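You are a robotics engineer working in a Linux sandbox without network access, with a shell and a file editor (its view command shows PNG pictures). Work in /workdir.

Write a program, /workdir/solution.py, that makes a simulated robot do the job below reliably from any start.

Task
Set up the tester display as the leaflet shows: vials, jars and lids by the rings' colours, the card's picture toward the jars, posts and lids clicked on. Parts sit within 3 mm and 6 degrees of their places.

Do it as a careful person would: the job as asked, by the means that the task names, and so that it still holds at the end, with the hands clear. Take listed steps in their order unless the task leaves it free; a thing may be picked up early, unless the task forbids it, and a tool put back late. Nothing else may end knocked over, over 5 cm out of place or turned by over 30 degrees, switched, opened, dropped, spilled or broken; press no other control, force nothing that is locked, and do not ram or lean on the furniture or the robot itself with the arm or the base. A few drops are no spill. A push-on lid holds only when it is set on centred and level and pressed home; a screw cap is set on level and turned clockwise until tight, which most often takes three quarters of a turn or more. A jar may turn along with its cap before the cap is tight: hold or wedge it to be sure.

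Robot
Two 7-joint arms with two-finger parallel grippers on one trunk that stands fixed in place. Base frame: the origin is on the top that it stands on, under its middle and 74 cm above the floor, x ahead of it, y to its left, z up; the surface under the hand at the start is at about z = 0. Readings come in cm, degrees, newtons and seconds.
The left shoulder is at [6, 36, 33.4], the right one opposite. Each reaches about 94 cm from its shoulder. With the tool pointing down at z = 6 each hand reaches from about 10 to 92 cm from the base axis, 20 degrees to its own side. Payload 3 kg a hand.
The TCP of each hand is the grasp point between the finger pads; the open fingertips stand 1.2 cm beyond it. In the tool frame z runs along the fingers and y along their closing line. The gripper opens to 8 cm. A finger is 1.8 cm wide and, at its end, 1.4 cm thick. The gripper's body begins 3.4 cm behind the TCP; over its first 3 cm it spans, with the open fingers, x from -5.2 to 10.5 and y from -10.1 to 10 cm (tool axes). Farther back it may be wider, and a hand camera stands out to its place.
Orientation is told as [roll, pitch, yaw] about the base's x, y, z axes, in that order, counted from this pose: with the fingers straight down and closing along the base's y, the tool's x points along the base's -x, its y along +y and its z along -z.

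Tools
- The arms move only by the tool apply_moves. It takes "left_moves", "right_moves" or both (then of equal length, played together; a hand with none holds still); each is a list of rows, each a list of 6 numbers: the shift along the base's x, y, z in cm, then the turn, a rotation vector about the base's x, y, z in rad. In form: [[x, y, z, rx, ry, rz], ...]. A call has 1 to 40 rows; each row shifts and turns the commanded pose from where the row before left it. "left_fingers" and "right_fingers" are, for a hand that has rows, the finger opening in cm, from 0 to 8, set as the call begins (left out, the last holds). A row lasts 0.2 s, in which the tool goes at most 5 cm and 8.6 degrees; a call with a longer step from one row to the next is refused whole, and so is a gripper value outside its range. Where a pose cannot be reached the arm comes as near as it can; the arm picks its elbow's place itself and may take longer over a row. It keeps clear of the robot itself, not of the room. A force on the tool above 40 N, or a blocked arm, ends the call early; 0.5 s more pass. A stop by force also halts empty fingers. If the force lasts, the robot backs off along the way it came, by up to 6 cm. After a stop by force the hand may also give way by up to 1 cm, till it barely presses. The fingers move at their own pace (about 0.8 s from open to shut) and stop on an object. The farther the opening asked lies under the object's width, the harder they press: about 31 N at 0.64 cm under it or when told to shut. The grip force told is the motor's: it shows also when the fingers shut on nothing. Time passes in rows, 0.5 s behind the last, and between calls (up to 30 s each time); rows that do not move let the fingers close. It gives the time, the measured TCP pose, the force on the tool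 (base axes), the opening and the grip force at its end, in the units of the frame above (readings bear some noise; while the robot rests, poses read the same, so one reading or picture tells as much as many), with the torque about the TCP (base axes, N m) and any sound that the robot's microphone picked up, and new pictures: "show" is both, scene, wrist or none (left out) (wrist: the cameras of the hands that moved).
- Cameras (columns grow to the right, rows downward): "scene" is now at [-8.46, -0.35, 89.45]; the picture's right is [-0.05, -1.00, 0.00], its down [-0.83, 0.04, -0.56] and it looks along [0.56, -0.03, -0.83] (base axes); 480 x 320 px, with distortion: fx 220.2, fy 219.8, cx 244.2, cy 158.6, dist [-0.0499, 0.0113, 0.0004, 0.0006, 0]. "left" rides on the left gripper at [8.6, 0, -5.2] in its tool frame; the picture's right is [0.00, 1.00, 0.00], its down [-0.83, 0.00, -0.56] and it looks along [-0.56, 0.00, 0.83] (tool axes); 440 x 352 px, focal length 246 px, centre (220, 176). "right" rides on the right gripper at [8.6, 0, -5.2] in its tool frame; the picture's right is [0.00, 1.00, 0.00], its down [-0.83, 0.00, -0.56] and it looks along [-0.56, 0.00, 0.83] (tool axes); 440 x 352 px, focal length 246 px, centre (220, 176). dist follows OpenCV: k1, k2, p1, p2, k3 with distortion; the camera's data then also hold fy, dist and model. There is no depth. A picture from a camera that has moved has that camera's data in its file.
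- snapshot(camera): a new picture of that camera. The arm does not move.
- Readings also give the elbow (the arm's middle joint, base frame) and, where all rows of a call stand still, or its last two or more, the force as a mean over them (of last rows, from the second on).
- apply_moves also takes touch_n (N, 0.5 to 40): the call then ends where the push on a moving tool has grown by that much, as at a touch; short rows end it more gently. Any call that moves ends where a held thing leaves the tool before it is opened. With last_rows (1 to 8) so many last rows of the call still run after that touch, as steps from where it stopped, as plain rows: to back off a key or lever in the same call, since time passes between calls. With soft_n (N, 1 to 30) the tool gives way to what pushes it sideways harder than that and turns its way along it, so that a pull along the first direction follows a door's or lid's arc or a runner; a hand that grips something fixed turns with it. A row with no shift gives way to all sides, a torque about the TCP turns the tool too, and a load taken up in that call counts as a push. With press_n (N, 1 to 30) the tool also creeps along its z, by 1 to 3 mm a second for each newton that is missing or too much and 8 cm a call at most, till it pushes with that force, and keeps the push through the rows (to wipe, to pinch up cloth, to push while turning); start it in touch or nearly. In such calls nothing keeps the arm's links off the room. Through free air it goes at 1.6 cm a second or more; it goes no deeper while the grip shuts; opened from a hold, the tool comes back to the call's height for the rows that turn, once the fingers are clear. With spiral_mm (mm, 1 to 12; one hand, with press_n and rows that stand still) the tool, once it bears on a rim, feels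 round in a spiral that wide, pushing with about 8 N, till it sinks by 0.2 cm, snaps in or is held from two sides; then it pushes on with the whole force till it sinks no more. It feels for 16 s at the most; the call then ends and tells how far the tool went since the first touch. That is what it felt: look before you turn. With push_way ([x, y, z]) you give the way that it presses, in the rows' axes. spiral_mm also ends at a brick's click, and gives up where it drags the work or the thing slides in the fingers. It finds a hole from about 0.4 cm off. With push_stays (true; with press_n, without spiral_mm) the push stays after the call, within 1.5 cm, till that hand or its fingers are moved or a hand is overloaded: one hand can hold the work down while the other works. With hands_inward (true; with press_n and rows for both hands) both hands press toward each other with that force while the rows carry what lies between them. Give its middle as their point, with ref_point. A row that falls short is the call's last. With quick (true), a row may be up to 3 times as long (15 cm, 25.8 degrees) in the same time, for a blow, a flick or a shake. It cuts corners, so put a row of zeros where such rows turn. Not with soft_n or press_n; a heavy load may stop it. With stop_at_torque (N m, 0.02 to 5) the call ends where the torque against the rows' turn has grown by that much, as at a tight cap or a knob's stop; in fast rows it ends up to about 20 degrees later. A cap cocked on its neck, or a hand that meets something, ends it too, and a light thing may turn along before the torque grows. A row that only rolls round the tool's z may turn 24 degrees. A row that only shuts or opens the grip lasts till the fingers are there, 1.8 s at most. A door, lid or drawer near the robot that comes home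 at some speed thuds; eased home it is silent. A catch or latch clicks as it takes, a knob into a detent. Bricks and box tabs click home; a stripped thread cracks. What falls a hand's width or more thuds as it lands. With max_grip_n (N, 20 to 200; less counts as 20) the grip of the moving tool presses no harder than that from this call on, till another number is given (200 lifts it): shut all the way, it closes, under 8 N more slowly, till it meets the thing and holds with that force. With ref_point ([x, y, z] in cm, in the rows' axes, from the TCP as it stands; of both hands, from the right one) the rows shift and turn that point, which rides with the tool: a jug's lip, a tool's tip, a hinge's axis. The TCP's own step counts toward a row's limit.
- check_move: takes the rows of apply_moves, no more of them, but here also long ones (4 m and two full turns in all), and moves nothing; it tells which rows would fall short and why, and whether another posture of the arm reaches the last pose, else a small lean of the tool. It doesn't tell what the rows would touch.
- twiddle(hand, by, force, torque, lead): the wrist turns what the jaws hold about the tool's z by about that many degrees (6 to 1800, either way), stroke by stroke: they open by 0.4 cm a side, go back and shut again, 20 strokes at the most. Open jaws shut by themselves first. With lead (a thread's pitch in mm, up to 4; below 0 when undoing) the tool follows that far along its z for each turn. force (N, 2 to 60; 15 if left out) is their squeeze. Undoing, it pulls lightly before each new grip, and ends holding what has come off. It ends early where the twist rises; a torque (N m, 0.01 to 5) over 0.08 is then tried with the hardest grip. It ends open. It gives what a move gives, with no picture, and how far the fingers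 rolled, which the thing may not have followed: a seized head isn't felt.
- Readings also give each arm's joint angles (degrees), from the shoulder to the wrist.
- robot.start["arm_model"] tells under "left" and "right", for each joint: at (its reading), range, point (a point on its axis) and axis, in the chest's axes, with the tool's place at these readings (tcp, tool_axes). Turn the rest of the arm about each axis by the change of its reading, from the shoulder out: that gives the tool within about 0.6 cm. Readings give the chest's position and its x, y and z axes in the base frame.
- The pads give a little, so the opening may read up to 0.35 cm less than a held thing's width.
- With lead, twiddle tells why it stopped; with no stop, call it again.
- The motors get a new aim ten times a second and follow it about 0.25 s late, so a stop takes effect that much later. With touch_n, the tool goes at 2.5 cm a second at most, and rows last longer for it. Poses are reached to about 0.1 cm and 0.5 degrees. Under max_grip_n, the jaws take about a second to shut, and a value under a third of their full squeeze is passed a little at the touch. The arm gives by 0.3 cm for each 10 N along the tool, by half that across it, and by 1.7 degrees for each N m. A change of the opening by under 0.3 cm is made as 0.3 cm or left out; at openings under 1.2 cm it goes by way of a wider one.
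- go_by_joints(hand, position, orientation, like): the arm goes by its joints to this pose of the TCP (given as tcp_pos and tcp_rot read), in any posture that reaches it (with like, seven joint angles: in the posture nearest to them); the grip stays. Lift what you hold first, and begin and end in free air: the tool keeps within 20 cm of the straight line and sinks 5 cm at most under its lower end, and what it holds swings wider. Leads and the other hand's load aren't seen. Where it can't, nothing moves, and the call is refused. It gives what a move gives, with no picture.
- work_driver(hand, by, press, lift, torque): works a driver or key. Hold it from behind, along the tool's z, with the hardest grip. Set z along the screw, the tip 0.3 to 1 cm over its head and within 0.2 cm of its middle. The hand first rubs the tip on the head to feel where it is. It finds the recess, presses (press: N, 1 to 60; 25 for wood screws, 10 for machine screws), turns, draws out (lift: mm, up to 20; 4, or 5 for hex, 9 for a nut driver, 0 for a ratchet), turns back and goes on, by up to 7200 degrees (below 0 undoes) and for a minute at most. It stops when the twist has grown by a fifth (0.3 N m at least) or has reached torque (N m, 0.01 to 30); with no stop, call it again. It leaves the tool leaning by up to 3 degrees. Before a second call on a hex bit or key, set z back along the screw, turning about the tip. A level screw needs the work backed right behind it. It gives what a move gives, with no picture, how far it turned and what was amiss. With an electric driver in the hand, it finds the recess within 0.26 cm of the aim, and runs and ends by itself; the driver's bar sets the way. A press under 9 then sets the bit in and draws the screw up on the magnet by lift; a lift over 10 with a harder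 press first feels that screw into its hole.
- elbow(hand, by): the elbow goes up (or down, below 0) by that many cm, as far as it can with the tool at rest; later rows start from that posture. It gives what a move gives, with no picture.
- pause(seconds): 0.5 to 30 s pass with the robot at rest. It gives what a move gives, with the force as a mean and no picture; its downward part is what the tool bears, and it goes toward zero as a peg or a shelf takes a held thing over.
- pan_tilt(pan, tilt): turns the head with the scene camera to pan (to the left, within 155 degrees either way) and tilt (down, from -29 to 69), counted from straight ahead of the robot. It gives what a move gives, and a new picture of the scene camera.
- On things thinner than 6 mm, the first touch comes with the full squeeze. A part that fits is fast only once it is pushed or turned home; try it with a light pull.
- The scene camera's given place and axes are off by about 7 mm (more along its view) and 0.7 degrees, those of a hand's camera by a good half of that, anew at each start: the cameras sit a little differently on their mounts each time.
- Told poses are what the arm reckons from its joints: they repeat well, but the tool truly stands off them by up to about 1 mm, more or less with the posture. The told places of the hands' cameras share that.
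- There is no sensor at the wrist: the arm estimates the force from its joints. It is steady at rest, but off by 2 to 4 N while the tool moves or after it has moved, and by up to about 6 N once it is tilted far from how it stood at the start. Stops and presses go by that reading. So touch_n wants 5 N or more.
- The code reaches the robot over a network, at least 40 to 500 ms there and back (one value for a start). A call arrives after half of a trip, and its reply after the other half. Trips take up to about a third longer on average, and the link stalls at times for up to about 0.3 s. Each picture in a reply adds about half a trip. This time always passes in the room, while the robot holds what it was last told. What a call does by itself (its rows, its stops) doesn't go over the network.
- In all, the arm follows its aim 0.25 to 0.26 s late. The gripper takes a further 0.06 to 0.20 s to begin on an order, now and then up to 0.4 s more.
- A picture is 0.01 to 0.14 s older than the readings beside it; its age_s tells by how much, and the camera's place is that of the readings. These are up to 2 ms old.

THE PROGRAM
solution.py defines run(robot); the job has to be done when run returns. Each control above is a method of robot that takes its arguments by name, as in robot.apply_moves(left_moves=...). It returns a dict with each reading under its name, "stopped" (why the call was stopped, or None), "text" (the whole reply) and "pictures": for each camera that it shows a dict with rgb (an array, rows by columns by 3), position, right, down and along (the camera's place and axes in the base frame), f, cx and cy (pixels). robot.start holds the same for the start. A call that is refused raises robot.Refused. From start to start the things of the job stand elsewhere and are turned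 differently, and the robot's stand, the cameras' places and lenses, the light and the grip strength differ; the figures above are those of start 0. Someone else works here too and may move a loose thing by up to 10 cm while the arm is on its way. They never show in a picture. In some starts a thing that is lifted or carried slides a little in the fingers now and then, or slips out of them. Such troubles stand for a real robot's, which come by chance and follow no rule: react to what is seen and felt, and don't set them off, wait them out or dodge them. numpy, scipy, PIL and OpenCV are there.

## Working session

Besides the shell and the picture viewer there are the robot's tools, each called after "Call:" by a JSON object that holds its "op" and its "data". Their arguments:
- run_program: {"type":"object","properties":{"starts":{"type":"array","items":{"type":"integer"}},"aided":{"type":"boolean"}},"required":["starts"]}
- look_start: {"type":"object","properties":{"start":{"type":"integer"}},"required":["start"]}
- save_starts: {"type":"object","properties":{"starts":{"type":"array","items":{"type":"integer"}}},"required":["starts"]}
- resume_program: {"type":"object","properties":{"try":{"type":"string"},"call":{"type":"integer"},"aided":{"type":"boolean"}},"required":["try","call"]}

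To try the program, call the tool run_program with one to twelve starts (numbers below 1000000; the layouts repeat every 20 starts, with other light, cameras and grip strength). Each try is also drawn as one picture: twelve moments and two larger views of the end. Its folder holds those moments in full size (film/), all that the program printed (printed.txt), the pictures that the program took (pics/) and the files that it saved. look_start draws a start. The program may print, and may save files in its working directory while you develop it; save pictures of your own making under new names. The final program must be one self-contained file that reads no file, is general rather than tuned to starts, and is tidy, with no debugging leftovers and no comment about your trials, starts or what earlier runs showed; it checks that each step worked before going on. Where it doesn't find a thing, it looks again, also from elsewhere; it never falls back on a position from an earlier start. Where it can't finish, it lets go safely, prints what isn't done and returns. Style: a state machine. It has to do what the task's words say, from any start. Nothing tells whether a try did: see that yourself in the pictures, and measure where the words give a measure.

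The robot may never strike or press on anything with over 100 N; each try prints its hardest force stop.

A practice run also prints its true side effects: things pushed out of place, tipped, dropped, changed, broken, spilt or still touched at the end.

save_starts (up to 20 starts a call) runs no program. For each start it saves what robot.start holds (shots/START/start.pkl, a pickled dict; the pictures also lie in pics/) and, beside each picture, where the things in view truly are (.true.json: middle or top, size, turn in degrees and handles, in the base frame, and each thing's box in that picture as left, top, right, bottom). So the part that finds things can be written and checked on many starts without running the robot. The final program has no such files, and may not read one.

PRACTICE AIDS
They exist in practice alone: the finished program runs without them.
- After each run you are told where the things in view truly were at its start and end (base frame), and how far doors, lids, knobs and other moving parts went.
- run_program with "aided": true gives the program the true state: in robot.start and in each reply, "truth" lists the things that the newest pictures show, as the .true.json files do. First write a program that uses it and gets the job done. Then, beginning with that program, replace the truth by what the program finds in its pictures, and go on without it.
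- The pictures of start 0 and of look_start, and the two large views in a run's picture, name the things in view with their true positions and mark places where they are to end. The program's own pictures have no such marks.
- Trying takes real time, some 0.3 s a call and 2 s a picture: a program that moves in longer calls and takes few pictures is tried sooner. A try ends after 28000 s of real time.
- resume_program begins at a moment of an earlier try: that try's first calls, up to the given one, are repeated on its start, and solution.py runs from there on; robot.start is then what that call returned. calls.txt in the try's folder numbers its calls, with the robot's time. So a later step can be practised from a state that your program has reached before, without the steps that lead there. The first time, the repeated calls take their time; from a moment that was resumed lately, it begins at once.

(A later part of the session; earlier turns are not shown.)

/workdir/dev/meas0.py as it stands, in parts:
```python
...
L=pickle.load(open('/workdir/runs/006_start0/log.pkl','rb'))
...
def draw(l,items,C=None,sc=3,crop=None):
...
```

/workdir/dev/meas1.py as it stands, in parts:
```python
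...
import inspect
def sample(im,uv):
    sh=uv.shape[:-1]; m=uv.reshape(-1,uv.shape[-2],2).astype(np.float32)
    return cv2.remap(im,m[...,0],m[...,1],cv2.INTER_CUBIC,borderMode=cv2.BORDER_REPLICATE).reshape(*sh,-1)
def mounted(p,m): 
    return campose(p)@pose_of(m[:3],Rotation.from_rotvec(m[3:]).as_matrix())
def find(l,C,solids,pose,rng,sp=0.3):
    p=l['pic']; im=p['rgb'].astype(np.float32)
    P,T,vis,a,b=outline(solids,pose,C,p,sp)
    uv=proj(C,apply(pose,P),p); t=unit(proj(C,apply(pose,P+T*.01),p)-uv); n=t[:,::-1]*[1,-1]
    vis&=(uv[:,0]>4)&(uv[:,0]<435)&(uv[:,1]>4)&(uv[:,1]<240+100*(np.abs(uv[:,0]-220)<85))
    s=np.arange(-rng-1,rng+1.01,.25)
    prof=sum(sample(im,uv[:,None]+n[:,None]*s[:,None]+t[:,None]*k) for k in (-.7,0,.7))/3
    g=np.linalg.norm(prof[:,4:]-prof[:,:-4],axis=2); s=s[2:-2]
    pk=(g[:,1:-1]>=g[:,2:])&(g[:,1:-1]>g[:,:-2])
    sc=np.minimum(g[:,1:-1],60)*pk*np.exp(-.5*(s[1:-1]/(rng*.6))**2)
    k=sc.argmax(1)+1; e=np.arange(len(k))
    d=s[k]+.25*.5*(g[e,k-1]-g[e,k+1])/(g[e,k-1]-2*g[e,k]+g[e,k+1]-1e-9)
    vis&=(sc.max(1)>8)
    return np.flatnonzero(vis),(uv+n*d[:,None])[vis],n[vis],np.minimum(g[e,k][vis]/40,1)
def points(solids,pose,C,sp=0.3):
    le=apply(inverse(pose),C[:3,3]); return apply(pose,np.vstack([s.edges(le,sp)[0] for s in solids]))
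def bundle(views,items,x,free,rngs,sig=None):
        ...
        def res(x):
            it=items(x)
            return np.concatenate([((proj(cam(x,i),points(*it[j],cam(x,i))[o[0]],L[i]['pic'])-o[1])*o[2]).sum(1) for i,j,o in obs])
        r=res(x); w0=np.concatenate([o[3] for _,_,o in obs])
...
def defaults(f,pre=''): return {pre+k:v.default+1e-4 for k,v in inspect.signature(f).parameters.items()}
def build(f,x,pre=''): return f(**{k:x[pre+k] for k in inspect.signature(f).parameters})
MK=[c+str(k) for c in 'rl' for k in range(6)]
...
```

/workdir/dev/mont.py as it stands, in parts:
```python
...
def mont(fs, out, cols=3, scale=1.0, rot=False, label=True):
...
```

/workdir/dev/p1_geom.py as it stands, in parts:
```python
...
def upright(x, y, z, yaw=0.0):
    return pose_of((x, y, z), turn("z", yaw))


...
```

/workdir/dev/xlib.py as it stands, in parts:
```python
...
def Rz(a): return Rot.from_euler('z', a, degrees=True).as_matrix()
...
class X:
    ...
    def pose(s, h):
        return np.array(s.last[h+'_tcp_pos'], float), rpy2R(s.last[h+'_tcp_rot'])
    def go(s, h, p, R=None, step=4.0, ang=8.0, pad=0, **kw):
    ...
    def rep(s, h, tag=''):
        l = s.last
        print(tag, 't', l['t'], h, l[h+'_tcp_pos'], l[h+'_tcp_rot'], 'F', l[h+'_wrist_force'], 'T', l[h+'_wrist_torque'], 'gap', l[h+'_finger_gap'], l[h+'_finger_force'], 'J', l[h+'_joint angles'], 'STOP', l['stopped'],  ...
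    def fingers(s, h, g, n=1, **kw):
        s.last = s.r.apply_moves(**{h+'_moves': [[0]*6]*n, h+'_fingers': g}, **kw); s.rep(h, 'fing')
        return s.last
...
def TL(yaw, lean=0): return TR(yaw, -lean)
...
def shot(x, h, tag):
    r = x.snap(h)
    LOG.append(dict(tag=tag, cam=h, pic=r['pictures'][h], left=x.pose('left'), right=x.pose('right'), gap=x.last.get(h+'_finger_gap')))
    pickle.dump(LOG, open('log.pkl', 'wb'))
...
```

View /workdir/tmp/a.png

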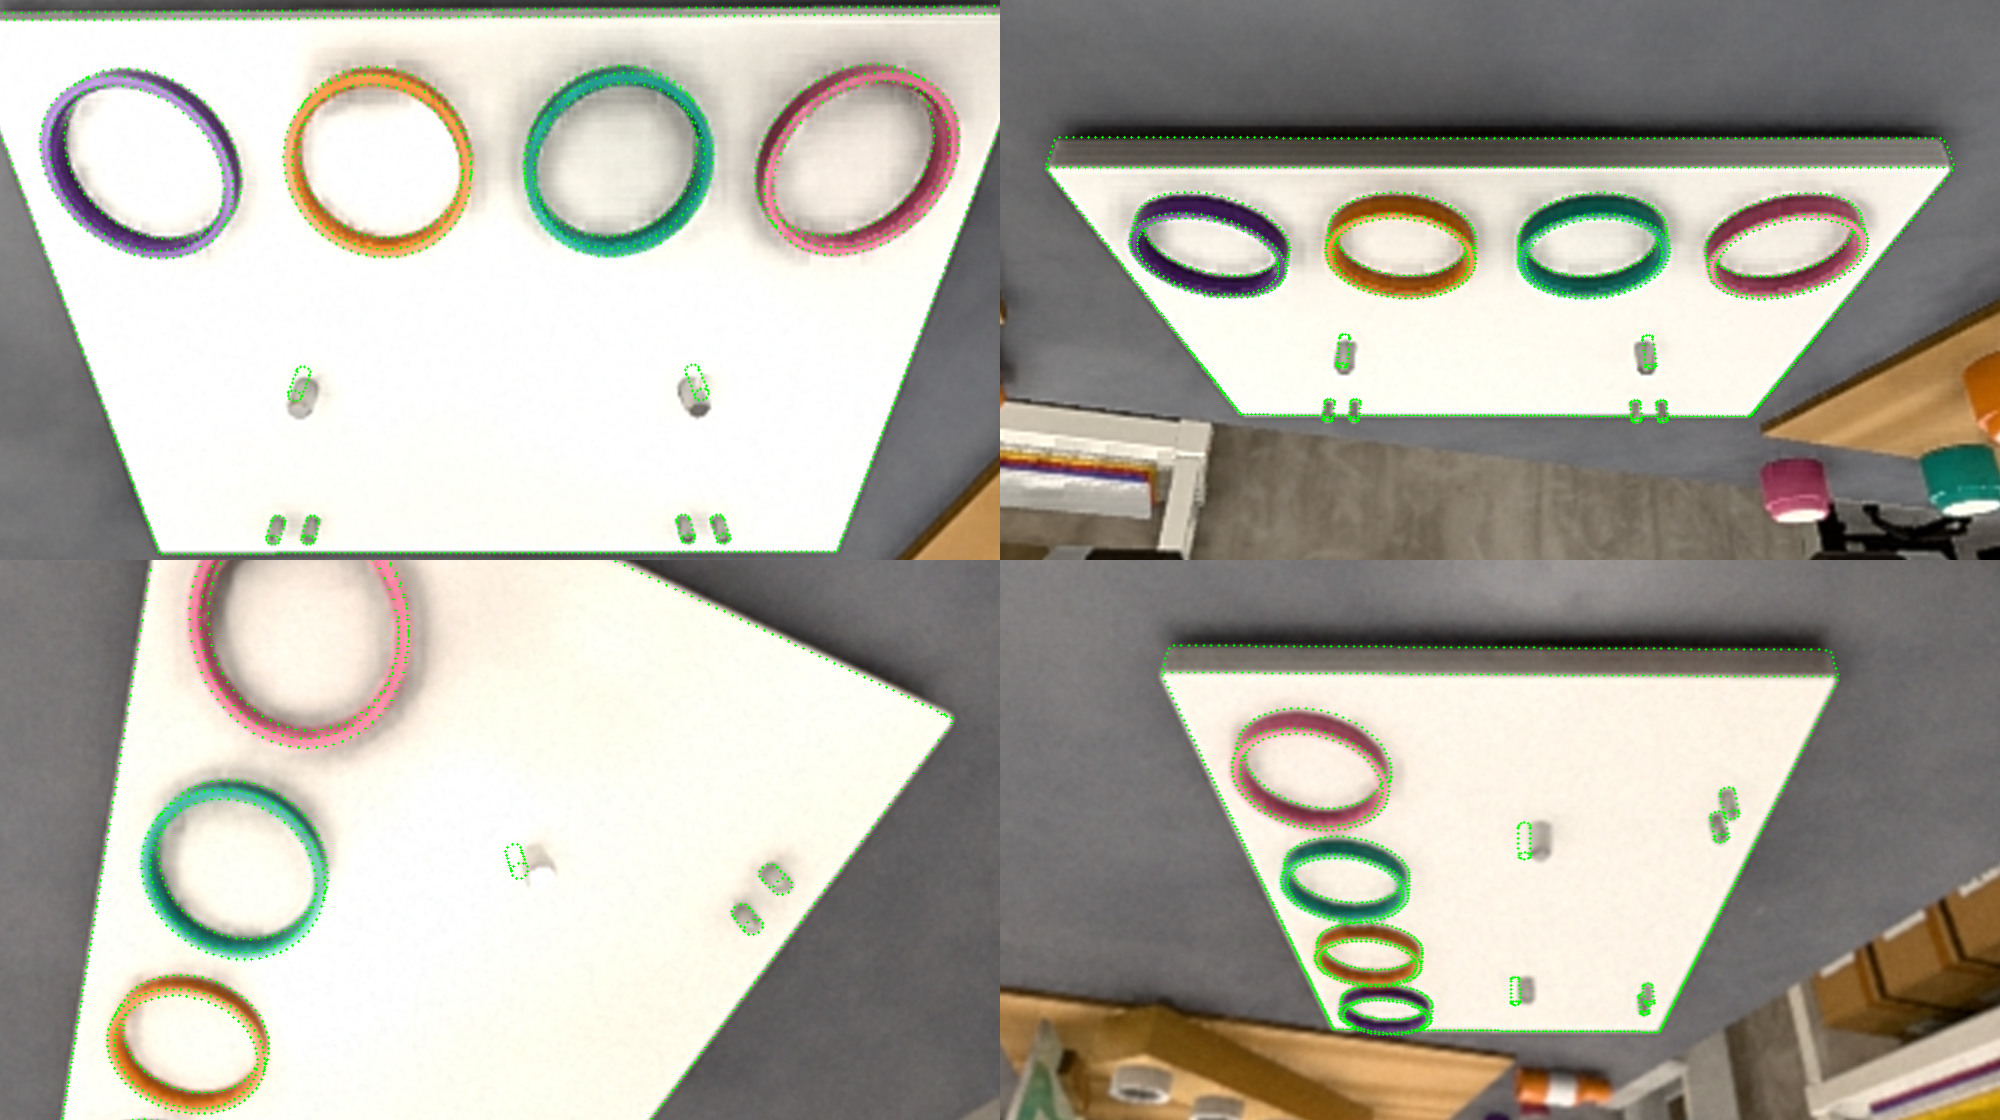

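```bash
cd /workdir/dev; python3 - <<'EOF'
s=open('meas1.py').read()
s=s.replace("im=p['rgb'].astype(np.float32)\n    P,T","im=255*(p['rgb'].astype(np.float32)/255)**GAM[0]\n    P,T")
s=s.replace("def sample(","GAM=[1.0]\ndef sample(")
s=s.replace("np.minimum(g[e,k][vis]/40,1)","np.minimum(g[e,k][vis]/40,1),pol[vis],sat[vis]")
s=s.replace("    vis&=(sc.max(1)>8)\n","    vis&=(sc.max(1)>8)\n    lo,hi=prof[e,np.maximum(k-3,0)],prof[e,np.minimum(k+7,prof.shape[1]-1)]; pol=(hi.sum(1)-lo.sum(1))/(hi.sum(1)+lo.sum(1)+1); sat=np.sign(pol)*(np.maximum(lo.min(1),hi.min(1))>225)\n")
s=s.replace("-o[1])*o[2]).sum(1) for","-o[1])*o[2]).sum(1)-o[4]*x[L[i]['cam'][0]+'b']-o[5]*x[L[i]['cam'][0]+'s'] for")
open('meas1.py','w').write(s)
EOF
cat > meas2.py <<'EOF'
from meas1 import *
V=[0,1,2,3,4,5,6,16,17,18,19]
for gam in (2.2,1.0):
    GAM[0]=gam
    x=pickle.load(open('/workdir/tmp/x.pkl','rb')); x.update(piny=1.4,pinr=.35,h=1.4,Z=0,rb=0,lb=0,rs=0,ls=0,rh=.7,pinh=1.2)
    it=lambda x:[(build(plinth,x),upright(x['X'],x['Y'],x['Z'],x['A']))]
    x=bundle(V,it,x,MK+['X','Y','A','rb','lb','rs','ls']+list(defaults(plinth)),[3,2,2,1.5,1.5,1.5,1.5,1.5])
pickle.dump(x,open('/workdir/tmp/x2.pkl','wb'))
def show(i,it,x,crop): return draw(L[i],it(x),mounted(L[i]['pic'],np.array([x[L[i]['cam'][0]+str(k)] for k in range(6)])),sc=4,crop=crop)
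ims=[]
x.update(defaults(riser,'R')); x.update(Rpx=2.9,X=48,Y=-27.7,A=134,Z=.6)
it=lambda x:[(build(riser,x,'R'),upright(x['X'],x['Y'],x['Z'],x['A']))]
x=bundle([7,8,9,10],it,x,['X','Y','A']+list(defaults(riser,'R')),[3,3,2,2,1.5,1.5,1.5]); ims+=[show(i,it,x,(600,400)) for i in (7,9)]
x.update(defaults(vial,'V')); x.update(X=67.5,Y=-27.8,X2=67,Y2=-34.3)
it=lambda x:[(build(vial,x,'V'),upright(x['X'],x['Y'],0)),(build(vial,x,'V'),upright(x['X2'],x['Y2'],0))]
x=bundle([11,12],it,x,['X','Y','X2','Y2']+list(defaults(vial,'V')),[4,3,3,2,2,1.5,1.5,1.5]); ims+=[show(i,it,x,(600,400)) for i in (11,12)]
x.update(defaults(post,'P')); x.update(X=52,Y=35.5,A=90,Z=.6)
it=lambda x:[(build(post,x,'P'),upright(x['X'],x['Y'],x['Z'],x['A']))]
x=bundle([20,21,22,23],it,x,['X','Y','A','Z']+list(defaults(post,'P')),[4,3,3,2,2,1.5,1.5,1.5]); ims+=[show(i,it,x,(600,400)) for i in (20,21)]
x.update(defaults(jar,'J')); x.update(X=52,Y=27.7,Z=.6,X2=52,Y2=20.5)
it=lambda x:[(build(jar,x,'J'),upright(x['X'],x['Y'],.6)),(build(jar,x,'J'),upright(x['X2'],x['Y2'],.6))]
x=bundle([24,25,26],it,x,['X','Y','X2','Y2']+list(defaults(jar,'J')),[4,3,3,2,2,1.5,1.5,1.5]); ims+=[show(i,it,x,(600,400)) for i in (24,25)]
x.update(defaults(lid,'L')); x.update(X=45,Y=27.7)
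it=lambda x:[(build(lid,x,'L'),upright(x['X'],x['Y'],.6))]
x=bundle([24,25,26],it,x,['X','Y']+list(defaults(lid,'L')),[4,3,3,2,2,1.5,1.5,1.5]); ims+=[show(i,it,x,(600,400)) for i in (25,)]
mont(ims,'/workdir/tmp/a.png',3)
EOF
python3 meas2.py
```

```text
n 11022 median 0.307 {'r0': -0.155, 'r1': 0.39, 'r2': 0.389, 'r3': -0.007, 'r4': -0.001, 'r5': -0.007, 'l0': -0.127, 'l1': -0.247, 'l2': 0.627, 'l3': 0.013, 'l4': 0.002, 'l5': -0.013, 'X': 55.152, 'Y': -2.213, 'A': -69.72, 'rb': -0.098, 'lb': -0.08, 'rs': 0.078, 'ls': -0.041, 'h': 1.301, 'ri': 2.032, 'ro': 2.26, 'rh': 0.75, 'px': 2.913, 'ry': -5.512, 'pinx': 5.813, 'piny': 1.418, 'pinr': 0.372, 'pinh': 1.092, 'gx': 7.024, 'gs': 0.598, 'gy': 7.142, 'gr': 0.226, 'gh': 0.896}
0:0.36 1:0.23 2:0.22 3:0.28 4:0.32 5:0.24 6:0.25 16:0.67 17:0.40 18:0.30 19:0.32 
n 11201 median 0.302 {'r0': -0.155, 'r1': 0.404, 'r2': 0.412, 'r3': -0.006, 'r4': -0.001, 'r5': -0.006, 'l0': -0.097, 'l1': -0.228, 'l2': 0.667, 'l3': 0.014, 'l4': 0.001, 'l5': -0.012, 'X': 55.162, 'Y': -2.213, 'A': -69.741, 'rb': 0.147, 'lb': 0.505, 'rs': -0.06, 'ls': -0.192, 'h': 1.302, 'ri': 2.042, 'ro': 2.252, 'rh': 0.75, 'px': 2.909, 'ry': -5.511, 'pinx': 5.799, 'piny': 1.411, 'pinr': 0.355, 'pinh': 1.109, 'gx': 7.014, 'gs': 0.593, 'gy': 7.126, 'gr': 0.217, 'gh': 0.9}
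0:0.34 1:0.24 2:0.25 3:0.26 4:0.31 5:0.23 6:0.25 16:0.74 17:0.43 18:0.32 19:0.34 
n 2272 median 0.217 {'X': 48.027, 'Y': -27.727, 'A': 134.189, 'Rh': 2.742, 'Rri': 1.202, 'Rro': 1.471, 'Rtop': 3.965, 'Rpx': 2.908}
7:0.18 8:0.26 9:0.22 10:0.21 
n 544 median 0.218 {'X': 67.542, 'Y': -27.786, 'X2': 67.032, 'Y2': -34.332, 'Vh': 3.791, 'Vl0': 1.726, 'Vl1': 3.57, 'Vrc': 0.72, 'Vtop': 6.249, 'Vr': 1.107}
11:0.30 11:0.20 12:0.22 12:0.20 
n 599 median 0.369 {'X': 51.952, 'Y': 35.471, 'A': 90.611, 'Z': 0.643, 'Pw': 0.277, 'Pd': 5.098}
20:0.40 21:0.48 22:0.36 23:0.25 
n 884 median 0.304 {'X': 51.911, 'Y': 27.698, 'X2': 51.931, 'Y2': 20.53, 'Jh': 2.367, 'Jrn': 1.369, 'Jrc': 1.365, 'Jtop': 3.139, 'Jr': 1.839}
24:0.26 24:0.21 25:0.38 25:0.28 26:0.33 26:0.41 
n 276 median 0.267 {'X': 44.921, 'Y': 27.645, 'Lrd': 0.909, 'Ltop': 1.283, 'Lr': 1.878}
24:0.27 25:0.32 26:0.22 
```

View /workdir/tmp/a.png

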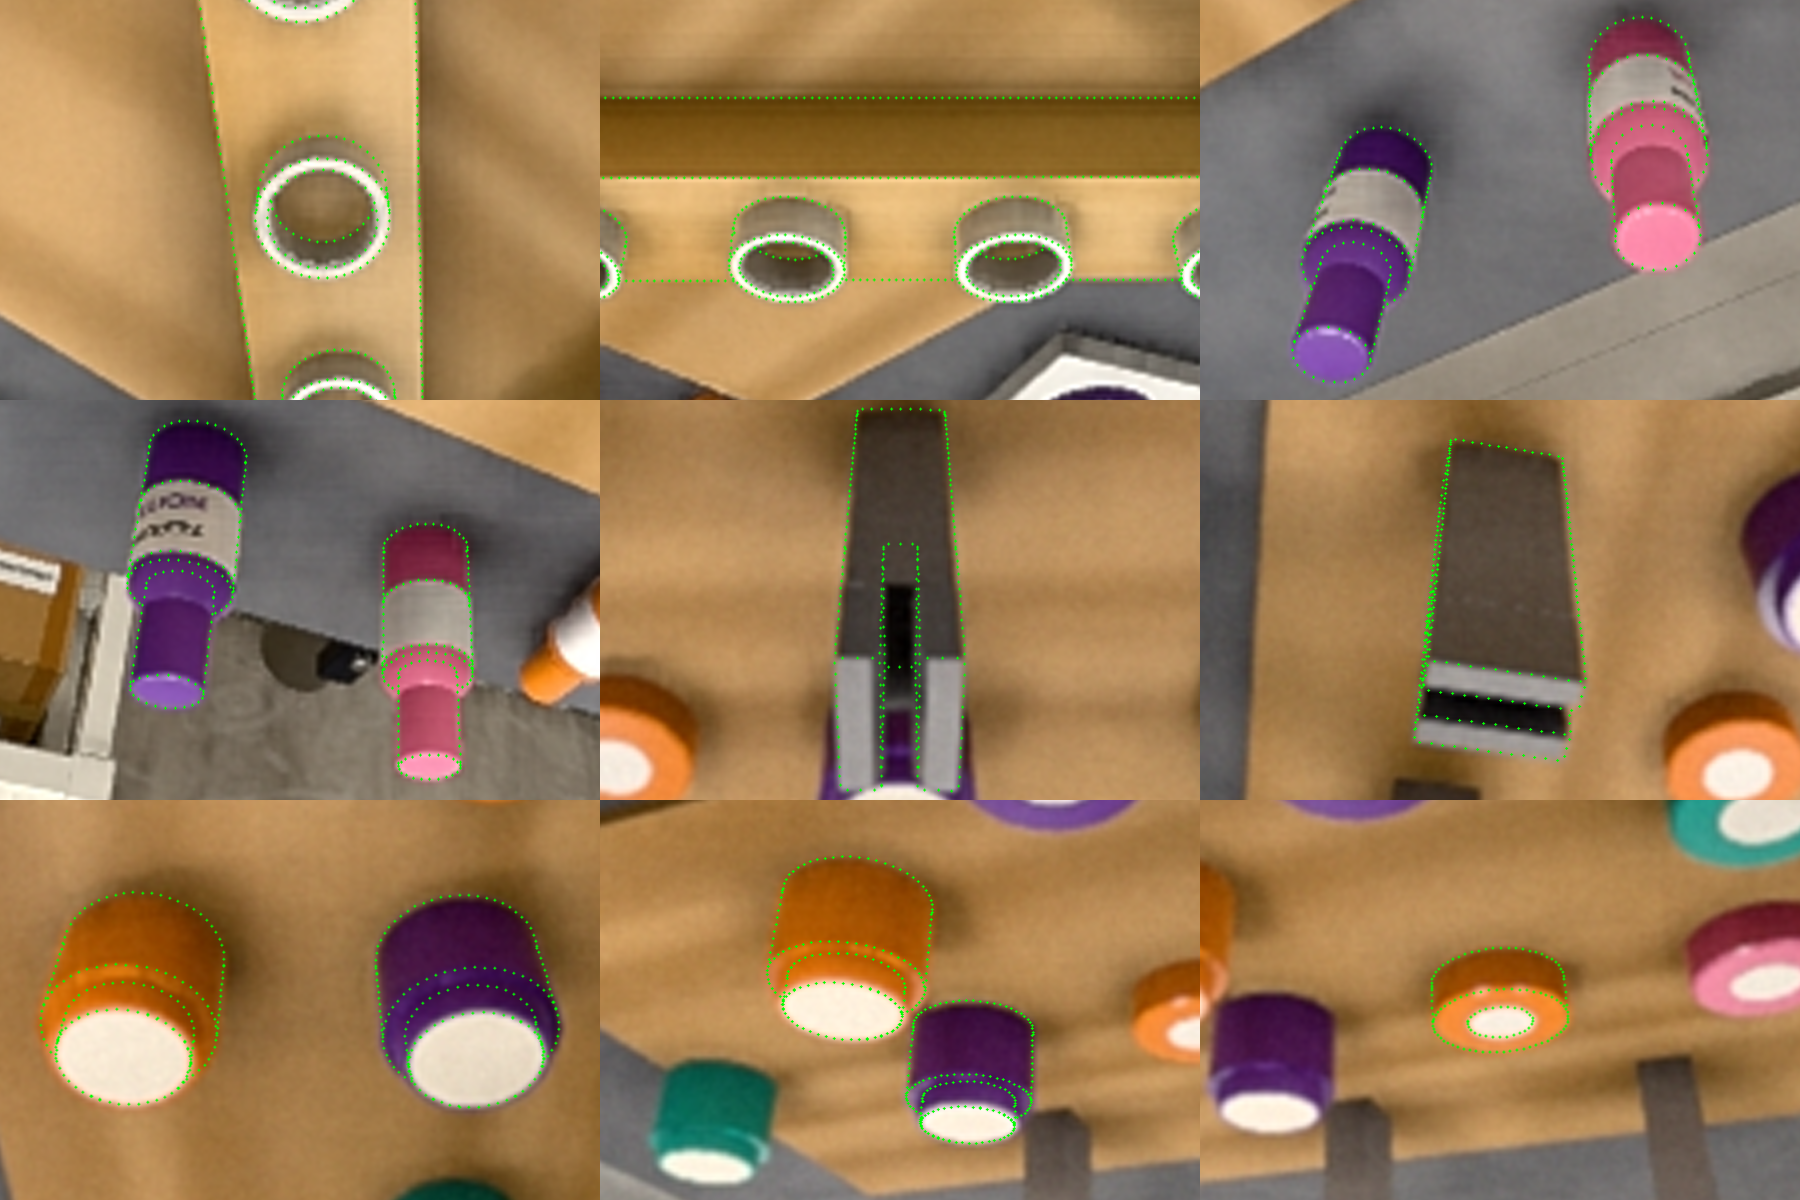

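```bash
cd /workdir; grep -v fing runs/006*/printed.txt | head -42 | sed -E 's/F \[.*J //; s/STOP.*//' | tail -40 | cut -c1-130
cat > dev/e5.py <<'EOF'
PL = np.array([55.16, -2.21, 0]); PA = -69.74
def pl(x, y, z): return PL + Rz(PA) @ [x, y, z]
def extra(x):
    known = ('left_', 'right_', 'chest', 'head', 't:')
    print('    |', [l for l in x.last['text'].split('\n') if not l.startswith(known)], [k for k in x.last if not k.startswith(known)])
def run(robot):
    x = X(robot); h = 'left'
    x.go('right', [52, -32, 26], TL(0))
    x.go(h, [52, 35.5, 16], TL(-90), fingers=4.5)
    x.go(h, [52, 35.5, 7.4], step=2)
    x.fingers(h, 0)
    x.go(h, [52, 35.5, 16])
    x.go(h, pl(-7, 7.1, 16), TL(PA))
    z = 1.4 + 6.8
    for off in [(0, .3), (0, .2), (.2, 0), (0, .12), (0, 0)]:
        print('OFF', off)
        x.go(h, pl(-7 + off[0], 7.1 + off[1], z + 1.4), TL(PA), pad=3)
        shot(x, h, 'hover')
        x.go(h, pl(-7 + off[0], 7.1 + off[1], z - .3), step=.2, touch_n=6); extra(x)
        x.last = robot.pause(seconds=0.5); x.rep(h)
        if x.pose(h)[0][2] < z + .6: break
    x.go(h, x.pose(h)[0], press_n=28, pad=12); extra(x)
    x.go(h, x.pose(h)[0], pad=3); extra(x)
    p = x.pose(h)[0]
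    x.go(h, [p[0], p[1], z + .2], step=.1, pad=3); extra(x)
    x.fingers(h, 4); extra(x)
    x.go(h, x.pose(h)[0] + [0, 0, 8], pad=2)
    shot(x, h, 'after')
    print([t for t in x.last.get('truth', []) if 'post' in t['name'] or 'plinth' in t['name']])
    print(robot.check_move(left_moves=[[-30, 10, -8, 0, 0, 0], [0, 0, 0, 0, 0, 3], [-20, 15, 0, 0, 0, 0]]))
    print(robot.check_move(left_moves=[[-10, 10, 0, 0, 0, 0]]))
EOF
cat dev/xlib.py dev/e5.py > solution.py
```

```text
 t 6.7 right [51.75, -3.46, 14.48] [0.1, 0.0, 19.7] [18.6, 18.9, 16.7, 124.9, -8.6, 37.3, 21.7] 
 t 8.6 right [58.05, -1.18, 17.69] [0.0, 30.0, 20.0] [20.0, 43.6, 16.5, 76.3, -3.8, 90.6, 16.1] 
 t 11.6 right [41.39, -7.27, 13.98] [0.0, -27.7, 19.8] [35.7, 6.0, -5.5, 147.3, -96.2, 4.3, 105.7] 
 t 15.0 right [56.29, -8.02, 17.83] [0.1, -0.1, 100.3] [-5.6, 20.1, 35.6, 120.9, -16.5, 43.8, -59.9] 
 t 17.9 right [58.18, -2.77, 18.67] [-0.1, 9.6, 169.7] [-7.6, 26.6, 43.4, 115.3, -36.9, 43.2, -111.3] 
 t 20.7 right [60.61, -16.9, 15.81] [0.1, -24.8, 110.5] [-32.5, 30.4, 48.4, 119.3, 3.4, 43.3, -100.7] 
 t 22.8 right [51.97, -20.03, 21.87] [-0.4, -0.1, 59.8] [-24.6, -1.5, 43.9, 138.4, 1.2, 42.3, -41.4] 
 t 25.6 right [51.14, -31.44, 18.69] [0.2, 0.1, 130.0] [-26.5, -2.5, 32.5, 145.4, 1.9, 36.9, -125.5] 
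 t 28.8 right [48.74, -27.0, 17.45] [-0.3, 20.1, 44.2] [-20.5, 5.9, 35.8, 135.8, -15.5, 58.2, -18.2] 
 t 31.1 right [39.94, -35.54, 17.31] [0.5, -20.1, 43.9] [-7.7, -21.5, 11.6, 171.2, 51.6, 22.5, -87.3] 
 t 34.4 right [44.18, -24.44, 18.62] [-0.2, -0.1, -39.9] [-39.2, -19.3, 59.7, 154.4, 26.8, 39.0, 37.4] 
 t 36.7 right [64.8, -27.72, 14.3] [-0.1, 0.3, -30.1] [-37.2, 32.8, 47.3, 115.9, -33.5, 46.0, 60.0] 
 t 39.5 right [57.7, -34.31, 14.34] [0.1, -25.2, 29.9] [-69.8, 29.1, 59.1, 142.2, -56.8, 7.3, 7.6] 
 t 42.6 right [67.55, -31.61, 14.28] [0.3, 0.3, 99.8] [-52.7, 51.4, 65.3, 108.3, -55.6, 60.1, -62.6] 
 t 44.7 right [55.03, -30.01, 23.98] [0.0, 0.1, 150.2] [-81.6, 47.7, 95.5, 131.6, -53.4, 66.8, -105.9] 
 t 46.6 right [47.74, -32.49, 20.59] [-0.1, -15.4, -179.9] [-85.4, 55.8, 95.6, 135.7, -50.0, 80.5, -136.2] 
 t 49.1 right [40.02, -37.12, 21.3] [-0.3, 0.0, 129.9] [-119.8, 56.3, 112.8, 159.8, -57.2, 65.5, -90.1] 
 t 50.8 right [52.05, -31.99, 26.0] [0.3, 0.3, 89.9] [-96.6, 35.5, 105.4, 137.6, -40.3, 60.6, -55.0] 
 t 54.3 left [52.05, -5.94, 16.22] [0.1, 0.3, 49.8] [25.3, 26.0, 18.0, 110.6, -10.7, 45.0, 99.0] 
 t 58.0 left [52.88, 0.66, 14.48] [-0.3, -0.3, -49.9] [3.3, 25.9, 34.4, 118.8, -21.5, 41.1, 1.5] 
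 t 61.7 left [57.79, -0.61, 18.69] [-0.1, 9.9, -149.9] [-4.9, 32.0, 46.4, 108.6, -41.8, 51.9, -86.2] 
 t 64.9 left [49.77, 12.6, 15.85] [0.3, -24.7, -70.1] [-47.8, 18.1, 71.6, 149.2, 8.7, 8.3, -58.1] 
 t 66.4 left [49.99, 24.98, 22.05] [-0.2, -0.3, -89.9] [-98.8, 16.1, 112.1, 143.5, -20.9, 44.7, -60.6] 
 t 68.2 left [51.99, 37.02, 14.63] [0.0, 0.2, -90.0] [-72.3, 13.2, 68.5, 144.4, -23.4, 32.8, -74.4] 
 t 71.5 left [54.62, 35.88, 16.41] [0.2, 0.2, -169.9] [-79.2, 28.6, 77.6, 137.4, -42.0, 44.0, -140.3] 
 t 74.7 left [52.03, 46.99, 15.29] [-0.2, -30.3, -90.1] [-94.8, 35.2, 72.3, 135.3, -7.7, 46.0, -106.4] 
 t 78.4 left [54.33, 35.53, 16.51] [0.3, 25.1, 0.1] [-42.3, 22.8, 44.9, 120.0, -15.4, 70.1, 12.6] 
 t 79.9 left [50.03, 24.95, 21.99] [0.0, -0.4, 0.1] [-42.8, -11.6, 57.5, 144.2, 14.4, 42.6, 3.6] 
 t 81.4 left [45.38, 24.08, 13.26] [0.0, 0.3, -0.2] [-45.5, 0.2, 62.2, 154.1, -0.3, 26.0, 16.8] 
 t 85.2 left [43.75, 12.33, 14.29] [0.0, -25.2, 70.1] [-57.8, -42.1, 101.6, 141.6, 26.9, 43.3, 91.4] 
 t 89.6 left [47.65, 24.57, 13.64] [0.1, 10.1, -59.9] [-98.4, -10.0, 117.0, 145.4, 3.6, 37.6, -44.5] 
real time 70.19037199020386
 t 91.2 left [51.99, 35.6, 15.99] [-0.3, 0.1, -90.1] [-114.0, -6.1, 115.6, 144.6, 9.8, 33.5, -96.6] 
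 t 92.8 left [52.03, 35.47, 7.13] [-0.3, 0.2, -90.0] [-131.6, -23.6, 138.2, 142.0, 38.2, 25.3, -116.5] 
 t 96.3 left [52.06, 35.42, 22.06] [-0.3, 0.2, -90.0] [-116.2, 11.1, 116.6, 142.4, -14.7, 43.9, -78.4] 
 t 99.9 left [54.93, 14.04, 27.96] [0.1, -70.0, -90.1] [-74.6, 53.9, 88.7, 138.0, 30.6, 31.0, -108.8] 
 t 102.6 right [54.98, 1.92, 29.88] [0.0, -55.9, 89.8] [-48.8, 60.8, 84.8, 128.4, -25.1, 18.7, -51.3] 
 t 104.8 right [55.02, -19.97, 28.02] [0.4, -0.3, 89.9] [-72.3, 28.6, 95.7, 127.0, -32.6, 60.8, -48.2] 
 t 107.4 left [52.02, 35.5, 22.02] [0.1, -0.3, -90.0] [-117.3, 11.2, 117.4, 142.8, -14.1, 43.2, -79.1] 
 t 109.5 left [52.01, 35.48, 7.27] [0.1, 0.2, -90.0] [-130.2, -23.7, 136.9, 142.2, 39.6, 25.2, -117.5] 
```

Call:
{"op": "run_program", "data": {"starts": [0], "aided": true}}

```text
start 0: the program ran to its end; ended at 39 s after 30 calls; force stops 0; side effects: none; picture: runs/007_start0/film.png
truly, at the start (base frame, cm): display plinth middle [55.2, -2.2, 1.3], turned -70.0 degrees; display riser middle [48.0, -27.7, 2.6], turned 134.0 degrees; header card middle [36.2, -32.5, 4.8], turned 90.0 degrees; pink serum vial middle [67.5, -27.8, 3.2], turned 174.0 degrees; pink cream jar middle [68.4, 22.5, 1.6], turned -172.0 degrees; teal serum vial middle [58.1, -44.6, 3.8], turned -179.0 degrees; teal cream jar middle [61.7, 28.4, 2.2], turned -111.0 degrees; orange serum vial middle [67.3, -22.2, 1.1], turned 96.0 degrees; orange cream jar middle [52.0, 20.5, 2.2], turned 90.0 degrees; purple serum vial middle [67.0, -34.3, 3.2], turned -44.0 degrees; purple cream jar middle [52.0, 27.7, 2.2], turned 90.0 degrees; card post middle [41.0, 35.5, 4.6], turned 90.0 degrees; card post middle [52.0, 35.5, 4.6], turned 90.0 degrees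; pink jar lid middle [38.0, 27.7, 1.3], turned 90.0 degrees; teal jar lid middle [38.0, 20.5, 1.3], turned 90.0 degrees; orange jar lid middle [45.0, 27.7, 1.3], turned 90.0 degrees
truly, at the end (base frame, cm): display plinth middle [55.2, -2.2, 1.3], turned -70.0 degrees; display riser middle [48.0, -27.7, 2.6], turned 134.0 degrees; header card middle [36.2, -32.5, 4.8], turned 90.0 degrees; pink serum vial middle [67.5, -27.8, 3.2], turned 174.0 degrees; pink cream jar middle [68.4, 22.5, 1.6], turned -172.0 degrees; teal serum vial middle [58.1, -44.6, 3.8], turned -179.0 degrees; teal cream jar middle [61.7, 28.4, 2.2], turned -111.0 degrees; orange serum vial middle [67.3, -22.2, 1.1], turned 96.0 degrees; orange cream jar middle [52.0, 20.5, 2.2], turned 90.0 degrees; purple serum vial middle [67.0, -34.3, 3.2], turned -44.0 degrees; purple cream jar middle [52.0, 27.7, 2.2], turned 90.0 degrees; card post middle [41.0, 35.5, 4.6], turned 90.0 degrees; card post middle [59.4, 6.9, 5.4], turned 110.0 degrees; pink jar lid middle [38.0, 27.7, 1.3], turned 90.0 degrees; teal jar lid middle [38.0, 20.5, 1.3], turned 90.0 degrees; orange jar lid middle [45.0, 27.7, 1.3], turned 90.0 degrees
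 jar lid', 'centre': [38.0, 20.5, 1.3], 'size': [3.8, 3.8, 1.3], 'yaw': 90.0, 'tilt': 0, 'foot_top_z': [0.6, 1.9]}, {'name': 'orange jar lid', 'centre': [45.0, 27.7, 1.3], 'size': [3.8, 3.8, 1.3], 'yaw': 90.0, 'tilt': 0, 'foot_top_z': [0.6, 1.9]}], 'pictures': {}}
{'stopped': None, 'text': 'every row is in reach', 'every row is in reach': '', 'truth': [{'name': 'display plinth', 'centre': [55.2, -2.2, 1.3], 'size': [24.4, 17.6, 2.6], 'yaw': -70.0, 'tilt': 0, 'foot_top_z': [0.0, 2.6]}, {'name': 'display riser', 'centre': [48.0, -27.7, 2.6], 'size': [21.6, 4.4, 4.0], 'yaw': 134.0, 'tilt': 0, 'foot_top_z': [0.6, 4.6]}, {'name': 'header card', 'centre': [36.2, -32.5, 4.8], 'size': [20.0, 0.4, 8.4], 'yaw': 90.0, 'tilt': 0, 'foot_top_z': [0.6, 9.0]}, {'name': 'pink serum vial', 'centre': [67.5, -27.8, 3.2], 'size': [2.2, 2.2, 6.3], 'yaw': 174.0, 'tilt': 0, 'foot_top_z': [0.0, 6.3]}, {'name': 'pink cream jar', 'centre': [68.4, 22.5, 1.6], 'size': [3.8, 3.8, 3.1], 'yaw': -172.0, 'tilt': 0, 'foot_top_z': [0.0, 3.1]}, {'name': 'teal serum vial', 'centre': [58.1, -44.6, 3.8], 'size': [2.2, 2.2, 6.3], 'yaw': -179.0, 'tilt': 0, 'foot_top_z': [0.6, 6.9]}, {'name': 'teal cream jar', 'centre': [61.7, 28.4, 2.2], 'size': [3.8, 3.8, 3.1], 'yaw': -111.0, 'tilt': 0, 'foot_top_z': [0.6, 3.7]}, {'name': 'orange serum vial', 'centre': [67.3, -22.2, 1.1], 'size': [2.2, 2.2, 6.3], 'yaw': 96.0, 'tilt': 90, 'foot_top_z': [-0.4, 2.6]}, {'name': 'orange cream jar', 'centre': [52.0, 20.5, 2.2], 'size': [3.8, 3.8, 3.1], 'yaw': 90.0, 'tilt': 0, 'foot_top_z': [0.6, 3.7]}, {'name': 'purple serum vial', 'centre': [67.0, -34.3, 3.2], 'size': [2.2, 2.2, 6.3], 'yaw': -44.0, 'tilt': 0, 'foot_top_z': [0.0, 6.3]}, {'name': 'purple cream jar', 'centre': [52.0, 27.7, 2.2], 'size': [3.8, 3.8, 3.1], 'yaw': 90.0, 'tilt':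 0, 'foot_top_z': [0.6, 3.7]}, {'name': 'card post', 'centre': [41.0, 35.5, 4.6], 'size': [2.6, 1.8, 8.0], 'yaw': 90.0, 'tilt': 0, 'foot_top_z': [0.6, 8.6]}, {'name': 'card post', 'centre': [59.4, 6.9, 5.4], 'size': [2.6, 1.8, 8.0], 'yaw': 110.0, 'tilt': 0, 'foot_top_z': [1.4, 9.4]}, {'name': 'pink jar lid', 'centre': [38.0, 27.7, 1.3], 'size': [3.8, 3.8, 1.3], 'yaw': 90.0, 'tilt': 0, 'foot_top_z': [0.6, 1.9]}, {'name': 'teal jar lid', 'centre': [38.0, 20.5, 1.3], 'size': [3.8, 3.8, 1.3], 'yaw': 90.0, 'tilt': 0, 'foot_top_z': [0.6, 1.9]}, {'name': 'orange jar lid', 'centre': [45.0, 27.7, 1.3], 'size': [3.8, 3.8, 1.3], 'yaw': 90.0, 'tilt': 0, 'foot_top_z': [0.6, 1.9]}], 'pictures': {}}
```

```bash
cd /workdir; sed -E 's/J \[[^]]*\]//' runs/007*/printed.txt | head -32 | cut -c1-330
```

```text
 t 1.7 right [51.97, -32.02, 26.0] [0.0, 0.0, 0.1] F [-1.1, 1.5, 0.0] T [0.06, -0.16, 0.01] gap 8.02 0.1  STOP None {}
 t 4.7 left [51.92, 35.54, 16.04] [0.1, 0.0, -90.0] F [1.5, 0.0, 2.4] T [0.04, 0.13, 0.01] gap 4.48 0.1  STOP None {}
 t 6.2 left [52.14, 35.47, 7.42] [0.1, 0.0, -90.0] F [-0.3, 0.3, 1.9] T [-0.04, -0.11, 0.09] gap 4.48 0.0  STOP None {}
fing t 7.9 left [52.0, 35.45, 7.37] [0.1, 0.0, -90.0] F [-0.4, 0.1, 1.3] T [0.02, -0.12, 0.04] gap 1.82 31.4  STOP None {}
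 t 9.1 left [51.97, 35.45, 16.04] [0.0, 0.0, -90.0] F [0.2, 1.1, -1.7] T [-0.17, 0.01, 0.03] gap 1.79 31.4  STOP None {}
 t 11.3 left [59.48, 6.83, 16.02] [0.2, 0.1, -69.7] F [-0.6, 1.0, 0.1] T [-0.15, 0.04, 0.04] gap 1.79 31.2  STOP None {}
OFF (0, 0.3)
 t 12.8 left [59.69, 6.95, 9.6] [-0.1, -0.4, -69.8] F [-1.4, 0.4, -0.1] T [-0.04, -0.11, 0.04] gap 1.79 30.7  STOP None {}
 t 14.6 left [59.7, 6.97, 9.19] [-0.1, -0.4, -69.8] F [-1.4, -0.1, 1.2] T [-0.05, -0.1, 0.2] gap 1.79 31.2  STOP stopped in row 5 (left hand): the force on the tool changed by as much as was asked; the commanded pose now lies on the row's line, as far along as the tool got {}
    | ["left joints allow a turn about the tool's z of: [200.0, -190.0]", "stopped in row 5 (left hand): the force on the tool changed by as much as was asked; the commanded pose now lies on the row's line, as far along as the tool got"] ['stopped', 'text', 't', "left joints allow a turn about the tool's z of", 'stopped in row 5
 t 15.7 left [59.7, 6.98, 9.19] [-0.1, -0.4, -69.8] F [-1.4, 0.2, 1.0] T [-0.07, -0.1, 0.21] gap 1.79 30.8  STOP None {}
OFF (0, 0.2)
 t 17.1 left [59.6, 6.84, 9.55] [0.1, 0.1, -69.8] F [0.7, -0.5, -1.1] T [0.03, 0.18, -0.08] gap 1.79 30.9  STOP None {}
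 t 18.8 left [59.63, 6.84, 9.16] [0.1, 0.1, -69.8] F [-0.1, 0.1, 0.9] T [0.06, 0.09, 0.06] gap 1.79 31.0  STOP stopped in row 5 (left hand): the force on the tool changed by as much as was asked; the commanded pose now lies on the row's line, as far along as the tool got {}
    | ["left joints allow a turn about the tool's z of: [200.0, -190.0]", "stopped in row 5 (left hand): the force on the tool changed by as much as was asked; the commanded pose now lies on the row's line, as far along as the tool got"] ['stopped', 'text', 't', "left joints allow a turn about the tool's z of", 'stopped in row 5
 t 19.8 left [59.63, 6.85, 9.16] [0.1, 0.1, -69.8] F [-0.1, 0.1, 0.5] T [0.03, 0.08, 0.08] gap 1.79 30.8  STOP None {}
OFF (0.2, 0)
 t 21.2 left [59.35, 6.61, 9.56] [0.1, 0.1, -69.8] F [-0.2, 0.5, 1.1] T [0.05, 0.1, -0.08] gap 1.79 30.8  STOP None {}
 t 23.0 left [59.49, 6.6, 9.15] [0.1, 0.1, -69.8] F [-0.1, 0.8, 0.5] T [-0.05, 0.12, 0.05] gap 1.79 30.9  STOP stopped in row 6 (left hand): the force on the tool changed by as much as was asked; the commanded pose now lies on the row's line, as far along as the tool got {}
    | ["left joints allow a turn about the tool's z of: [200.0, -190.0]", "stopped in row 6 (left hand): the force on the tool changed by as much as was asked; the commanded pose now lies on the row's line, as far along as the tool got"] ['stopped', 'text', 't', "left joints allow a turn about the tool's z of", 'stopped in row 6
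 t 24.0 left [59.49, 6.6, 9.15] [0.1, 0.1, -69.8] F [-0.1, 0.8, 0.4] T [-0.05, 0.13, 0.07] gap 1.79 31.0  STOP None {}
OFF (0, 0.12)
 t 25.4 left [59.45, 6.89, 9.58] [-0.3, 0.2, -69.8] F [-0.1, -0.6, -0.9] T [0.13, 0.02, -0.07] gap 1.79 31.1  STOP None {}
 t 27.8 left [59.5, 6.85, 8.29] [-0.3, 0.2, -69.8] F [-0.8, -1.0, 0.6] T [0.11, -0.04, 0.13] gap 1.79 31.2  STOP stopped in row 9 (left hand): the force on the tool changed by as much as was asked; the commanded pose now lies on the row's line, as far along as the tool got {}
    | ["left joints allow a turn about the tool's z of: [200.0, -190.0]", "stopped in row 9 (left hand): the force on the tool changed by as much as was asked; the commanded pose now lies on the row's line, as far along as the tool got"] ['stopped', 'text', 't', "left joints allow a turn about the tool's z of", 'stopped in row 9
 t 28.9 left [59.5, 6.85, 8.29] [-0.3, 0.2, -69.8] F [-0.9, -0.5, 0.3] T [0.12, -0.04, 0.1] gap 1.79 31.2  STOP None {}
 t 32.0 left [59.52, 6.79, 8.1] [-0.1, 0.1, -70.0] F [-11.1, 4.5, 27.6] T [0.09, 0.11, 0.11] gap 1.79 31.0  STOP None {'heard': 'snap'}
    | ["left joints allow a turn about the tool's z of: [200.0, -190.0]", 'heard: snap'] ['stopped', 'text', 't', "left joints allow a turn about the tool's z of", 'heard', 'truth', 'pictures']
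 t 33.4 left [59.52, 6.79, 8.1] [-0.1, 0.0, -70.0] F [-11.3, 4.4, 27.5] T [0.1, 0.1, 0.13] gap 1.79 30.7  STOP None {}
    | ["left joints allow a turn about the tool's z of: [200.0, -190.0]"] ['stopped', 'text', 't', "left joints allow a turn about the tool's z of", 'truth', 'pictures']
 t 35.2 left [59.49, 6.8, 8.1] [0.0, -0.1, -69.9] F [-9.7, 3.5, 22.1] T [0.08, -0.05, -0.11] gap 1.79 30.7  STOP None {}
    | ["left joints allow a turn about the tool's z of: [200.0, -190.0]"] ['stopped', 'text', 't', "left joints allow a turn about the tool's z of", 'truth', 'pictures']
```

```bash
cd /workdir; tail -2 runs/007*/printed.txt | cut -c1-500 | head -1
cat > dev/e6.py <<'EOF'
PL = np.array([55.16, -2.21, 0]); PA = -69.74
def pl(x, y, z): return PL + Rz(PA) @ [x, y, z]
def run(robot):
    x = X(robot); h = 'left'
    def raw(rows, **kw):
        x.last = robot.apply_moves(**{h + '_moves': rows}, **kw); return x.pose(h)
    def err(p, R):
        q, S = x.pose(h); return np.r_[q - p, np.degrees(Rot.from_matrix(S @ R.T).as_rotvec())].round(2)
    p0, R0_ = x.pose(h)
    print('A: commanded persists?')
    p = p0.copy()
    for d in [(0, -3, 0), (0, 3, 0), (3, 0, 0), (-3, 0, 0), (0, 0, -3), (0, 0, 3)] * 2:
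        raw([list(d) + [0] * 3] * 2); p = p + 2 * np.array(d); print(d, err(p, R0_), x.last['t'])
    print('zeros')
    for i in range(3): raw([[0] * 6] * 3); print(err(p, R0_), x.last['t'])
    print('B: tiny steps')
    for d in [(.03, 0, 0)] * 5 + [(-.03, 0, 0)] * 5 + [(0, .03, 0)] * 4 + [(0, -.03, 0)] * 4:
        raw([list(d) + [0] * 3]); p = p + np.array(d); print(d, err(p0, R0_))
    print('C: closed loop')
    for k, tgt in enumerate([pl(-7, 7.1, 12), pl(7, 7.1, 12), pl(3, -5, 8)]):
        R = TL(PA + 40 * k, 4 * k)
        x.go(h, tgt + [0, 0, 4], R); x.go(h, tgt, R, step=2)
        for i in range(5):
            e = err(tgt, R); print(e)
            raw([list(-e[:3]) + list(-np.radians(e[3:]))])
        print(err(tgt, R))
    print('D: descent')
    tgt = pl(-7, 7.1, 12); R = TL(PA)
    x.go(h, tgt + [0, 0, 4], R)
    for i in range(8):
        tgt = pl(-7, 7.1, 12 - i * .6); e = err(tgt, R)
        raw([list(-e[:3] / 3) + list(-np.radians(e[3:]) / 3)] * 3); print(err(tgt, R))
    x.go(h, [50, 25, 28], TL(-60))
    t0 = time.time()
    r = robot.check_move(left_moves=[[-30, 10, -8, 0, 0, 0], [0, 0, 0, 0, 0, 3], [-20, 15, 0, 0, 0, 0]]); print(r['text'], time.time() - t0)
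    r = robot.check_move(left_moves=[[0, 0, 0, 0, 0, 2], [0, 0, 0, 0, 0, 2], [50, 0, 0, 0, 0, 0]]); print(r['text'], time.time() - t0)
    print(x.last['left_joint angles'])
    x.last = robot.go_by_joints(hand=h, position=[50, 25, 28], orientation=[0, 0, -60], like=[14, -10, 0, 140, 0, 50, -46]); x.rep(h); print(x.last['text'].split('\n')[-3:])
    x.last = robot.go_by_joints(hand=h, position=[50, 25, 28], orientation=[0, 0, 170], like=[14, -10, 0, 140, 0, 50, -176]); x.rep(h)
    x.last = robot.go_by_joints(hand=h, position=[60, 5, 28], orientation=[0, 0, 100], like=[-10, 30, 40, 110, -30, 60, 110]); x.rep(h)
    r = robot.apply_moves(left_moves=[[0]*6], show='wrist'); print(r['pictures'].keys(), r['pictures']['left']['age_s'])
    r = robot.pan_tilt(pan=20, tilt=60); print(r['pictures']['scene']['position'], r['t'])
EOF
cat dev/xlib.py dev/e6.py > solution.py
```

```text
{'stopped': None, 'text': 'left hand would fall short: row 3 (row 3: joint 4 at its end (1 is at the shoulder); short by 19.3 cm and 0.0 degrees; no clear posture reaches the last pose from here)', 'left hand would fall short': 'row 3 (row 3: joint 4 at its end (1 is at the shoulder); short by 19.3 cm and 0.0 degrees; no clear posture reaches the last pose from here)', 'truth': [{'name': 'display plinth', 'centre': [55.2, -2.2, 1.3], 'size': [24.4, 17.6, 2.6], 'yaw': -70.0, 'tilt': 0, 'foot_top_
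```

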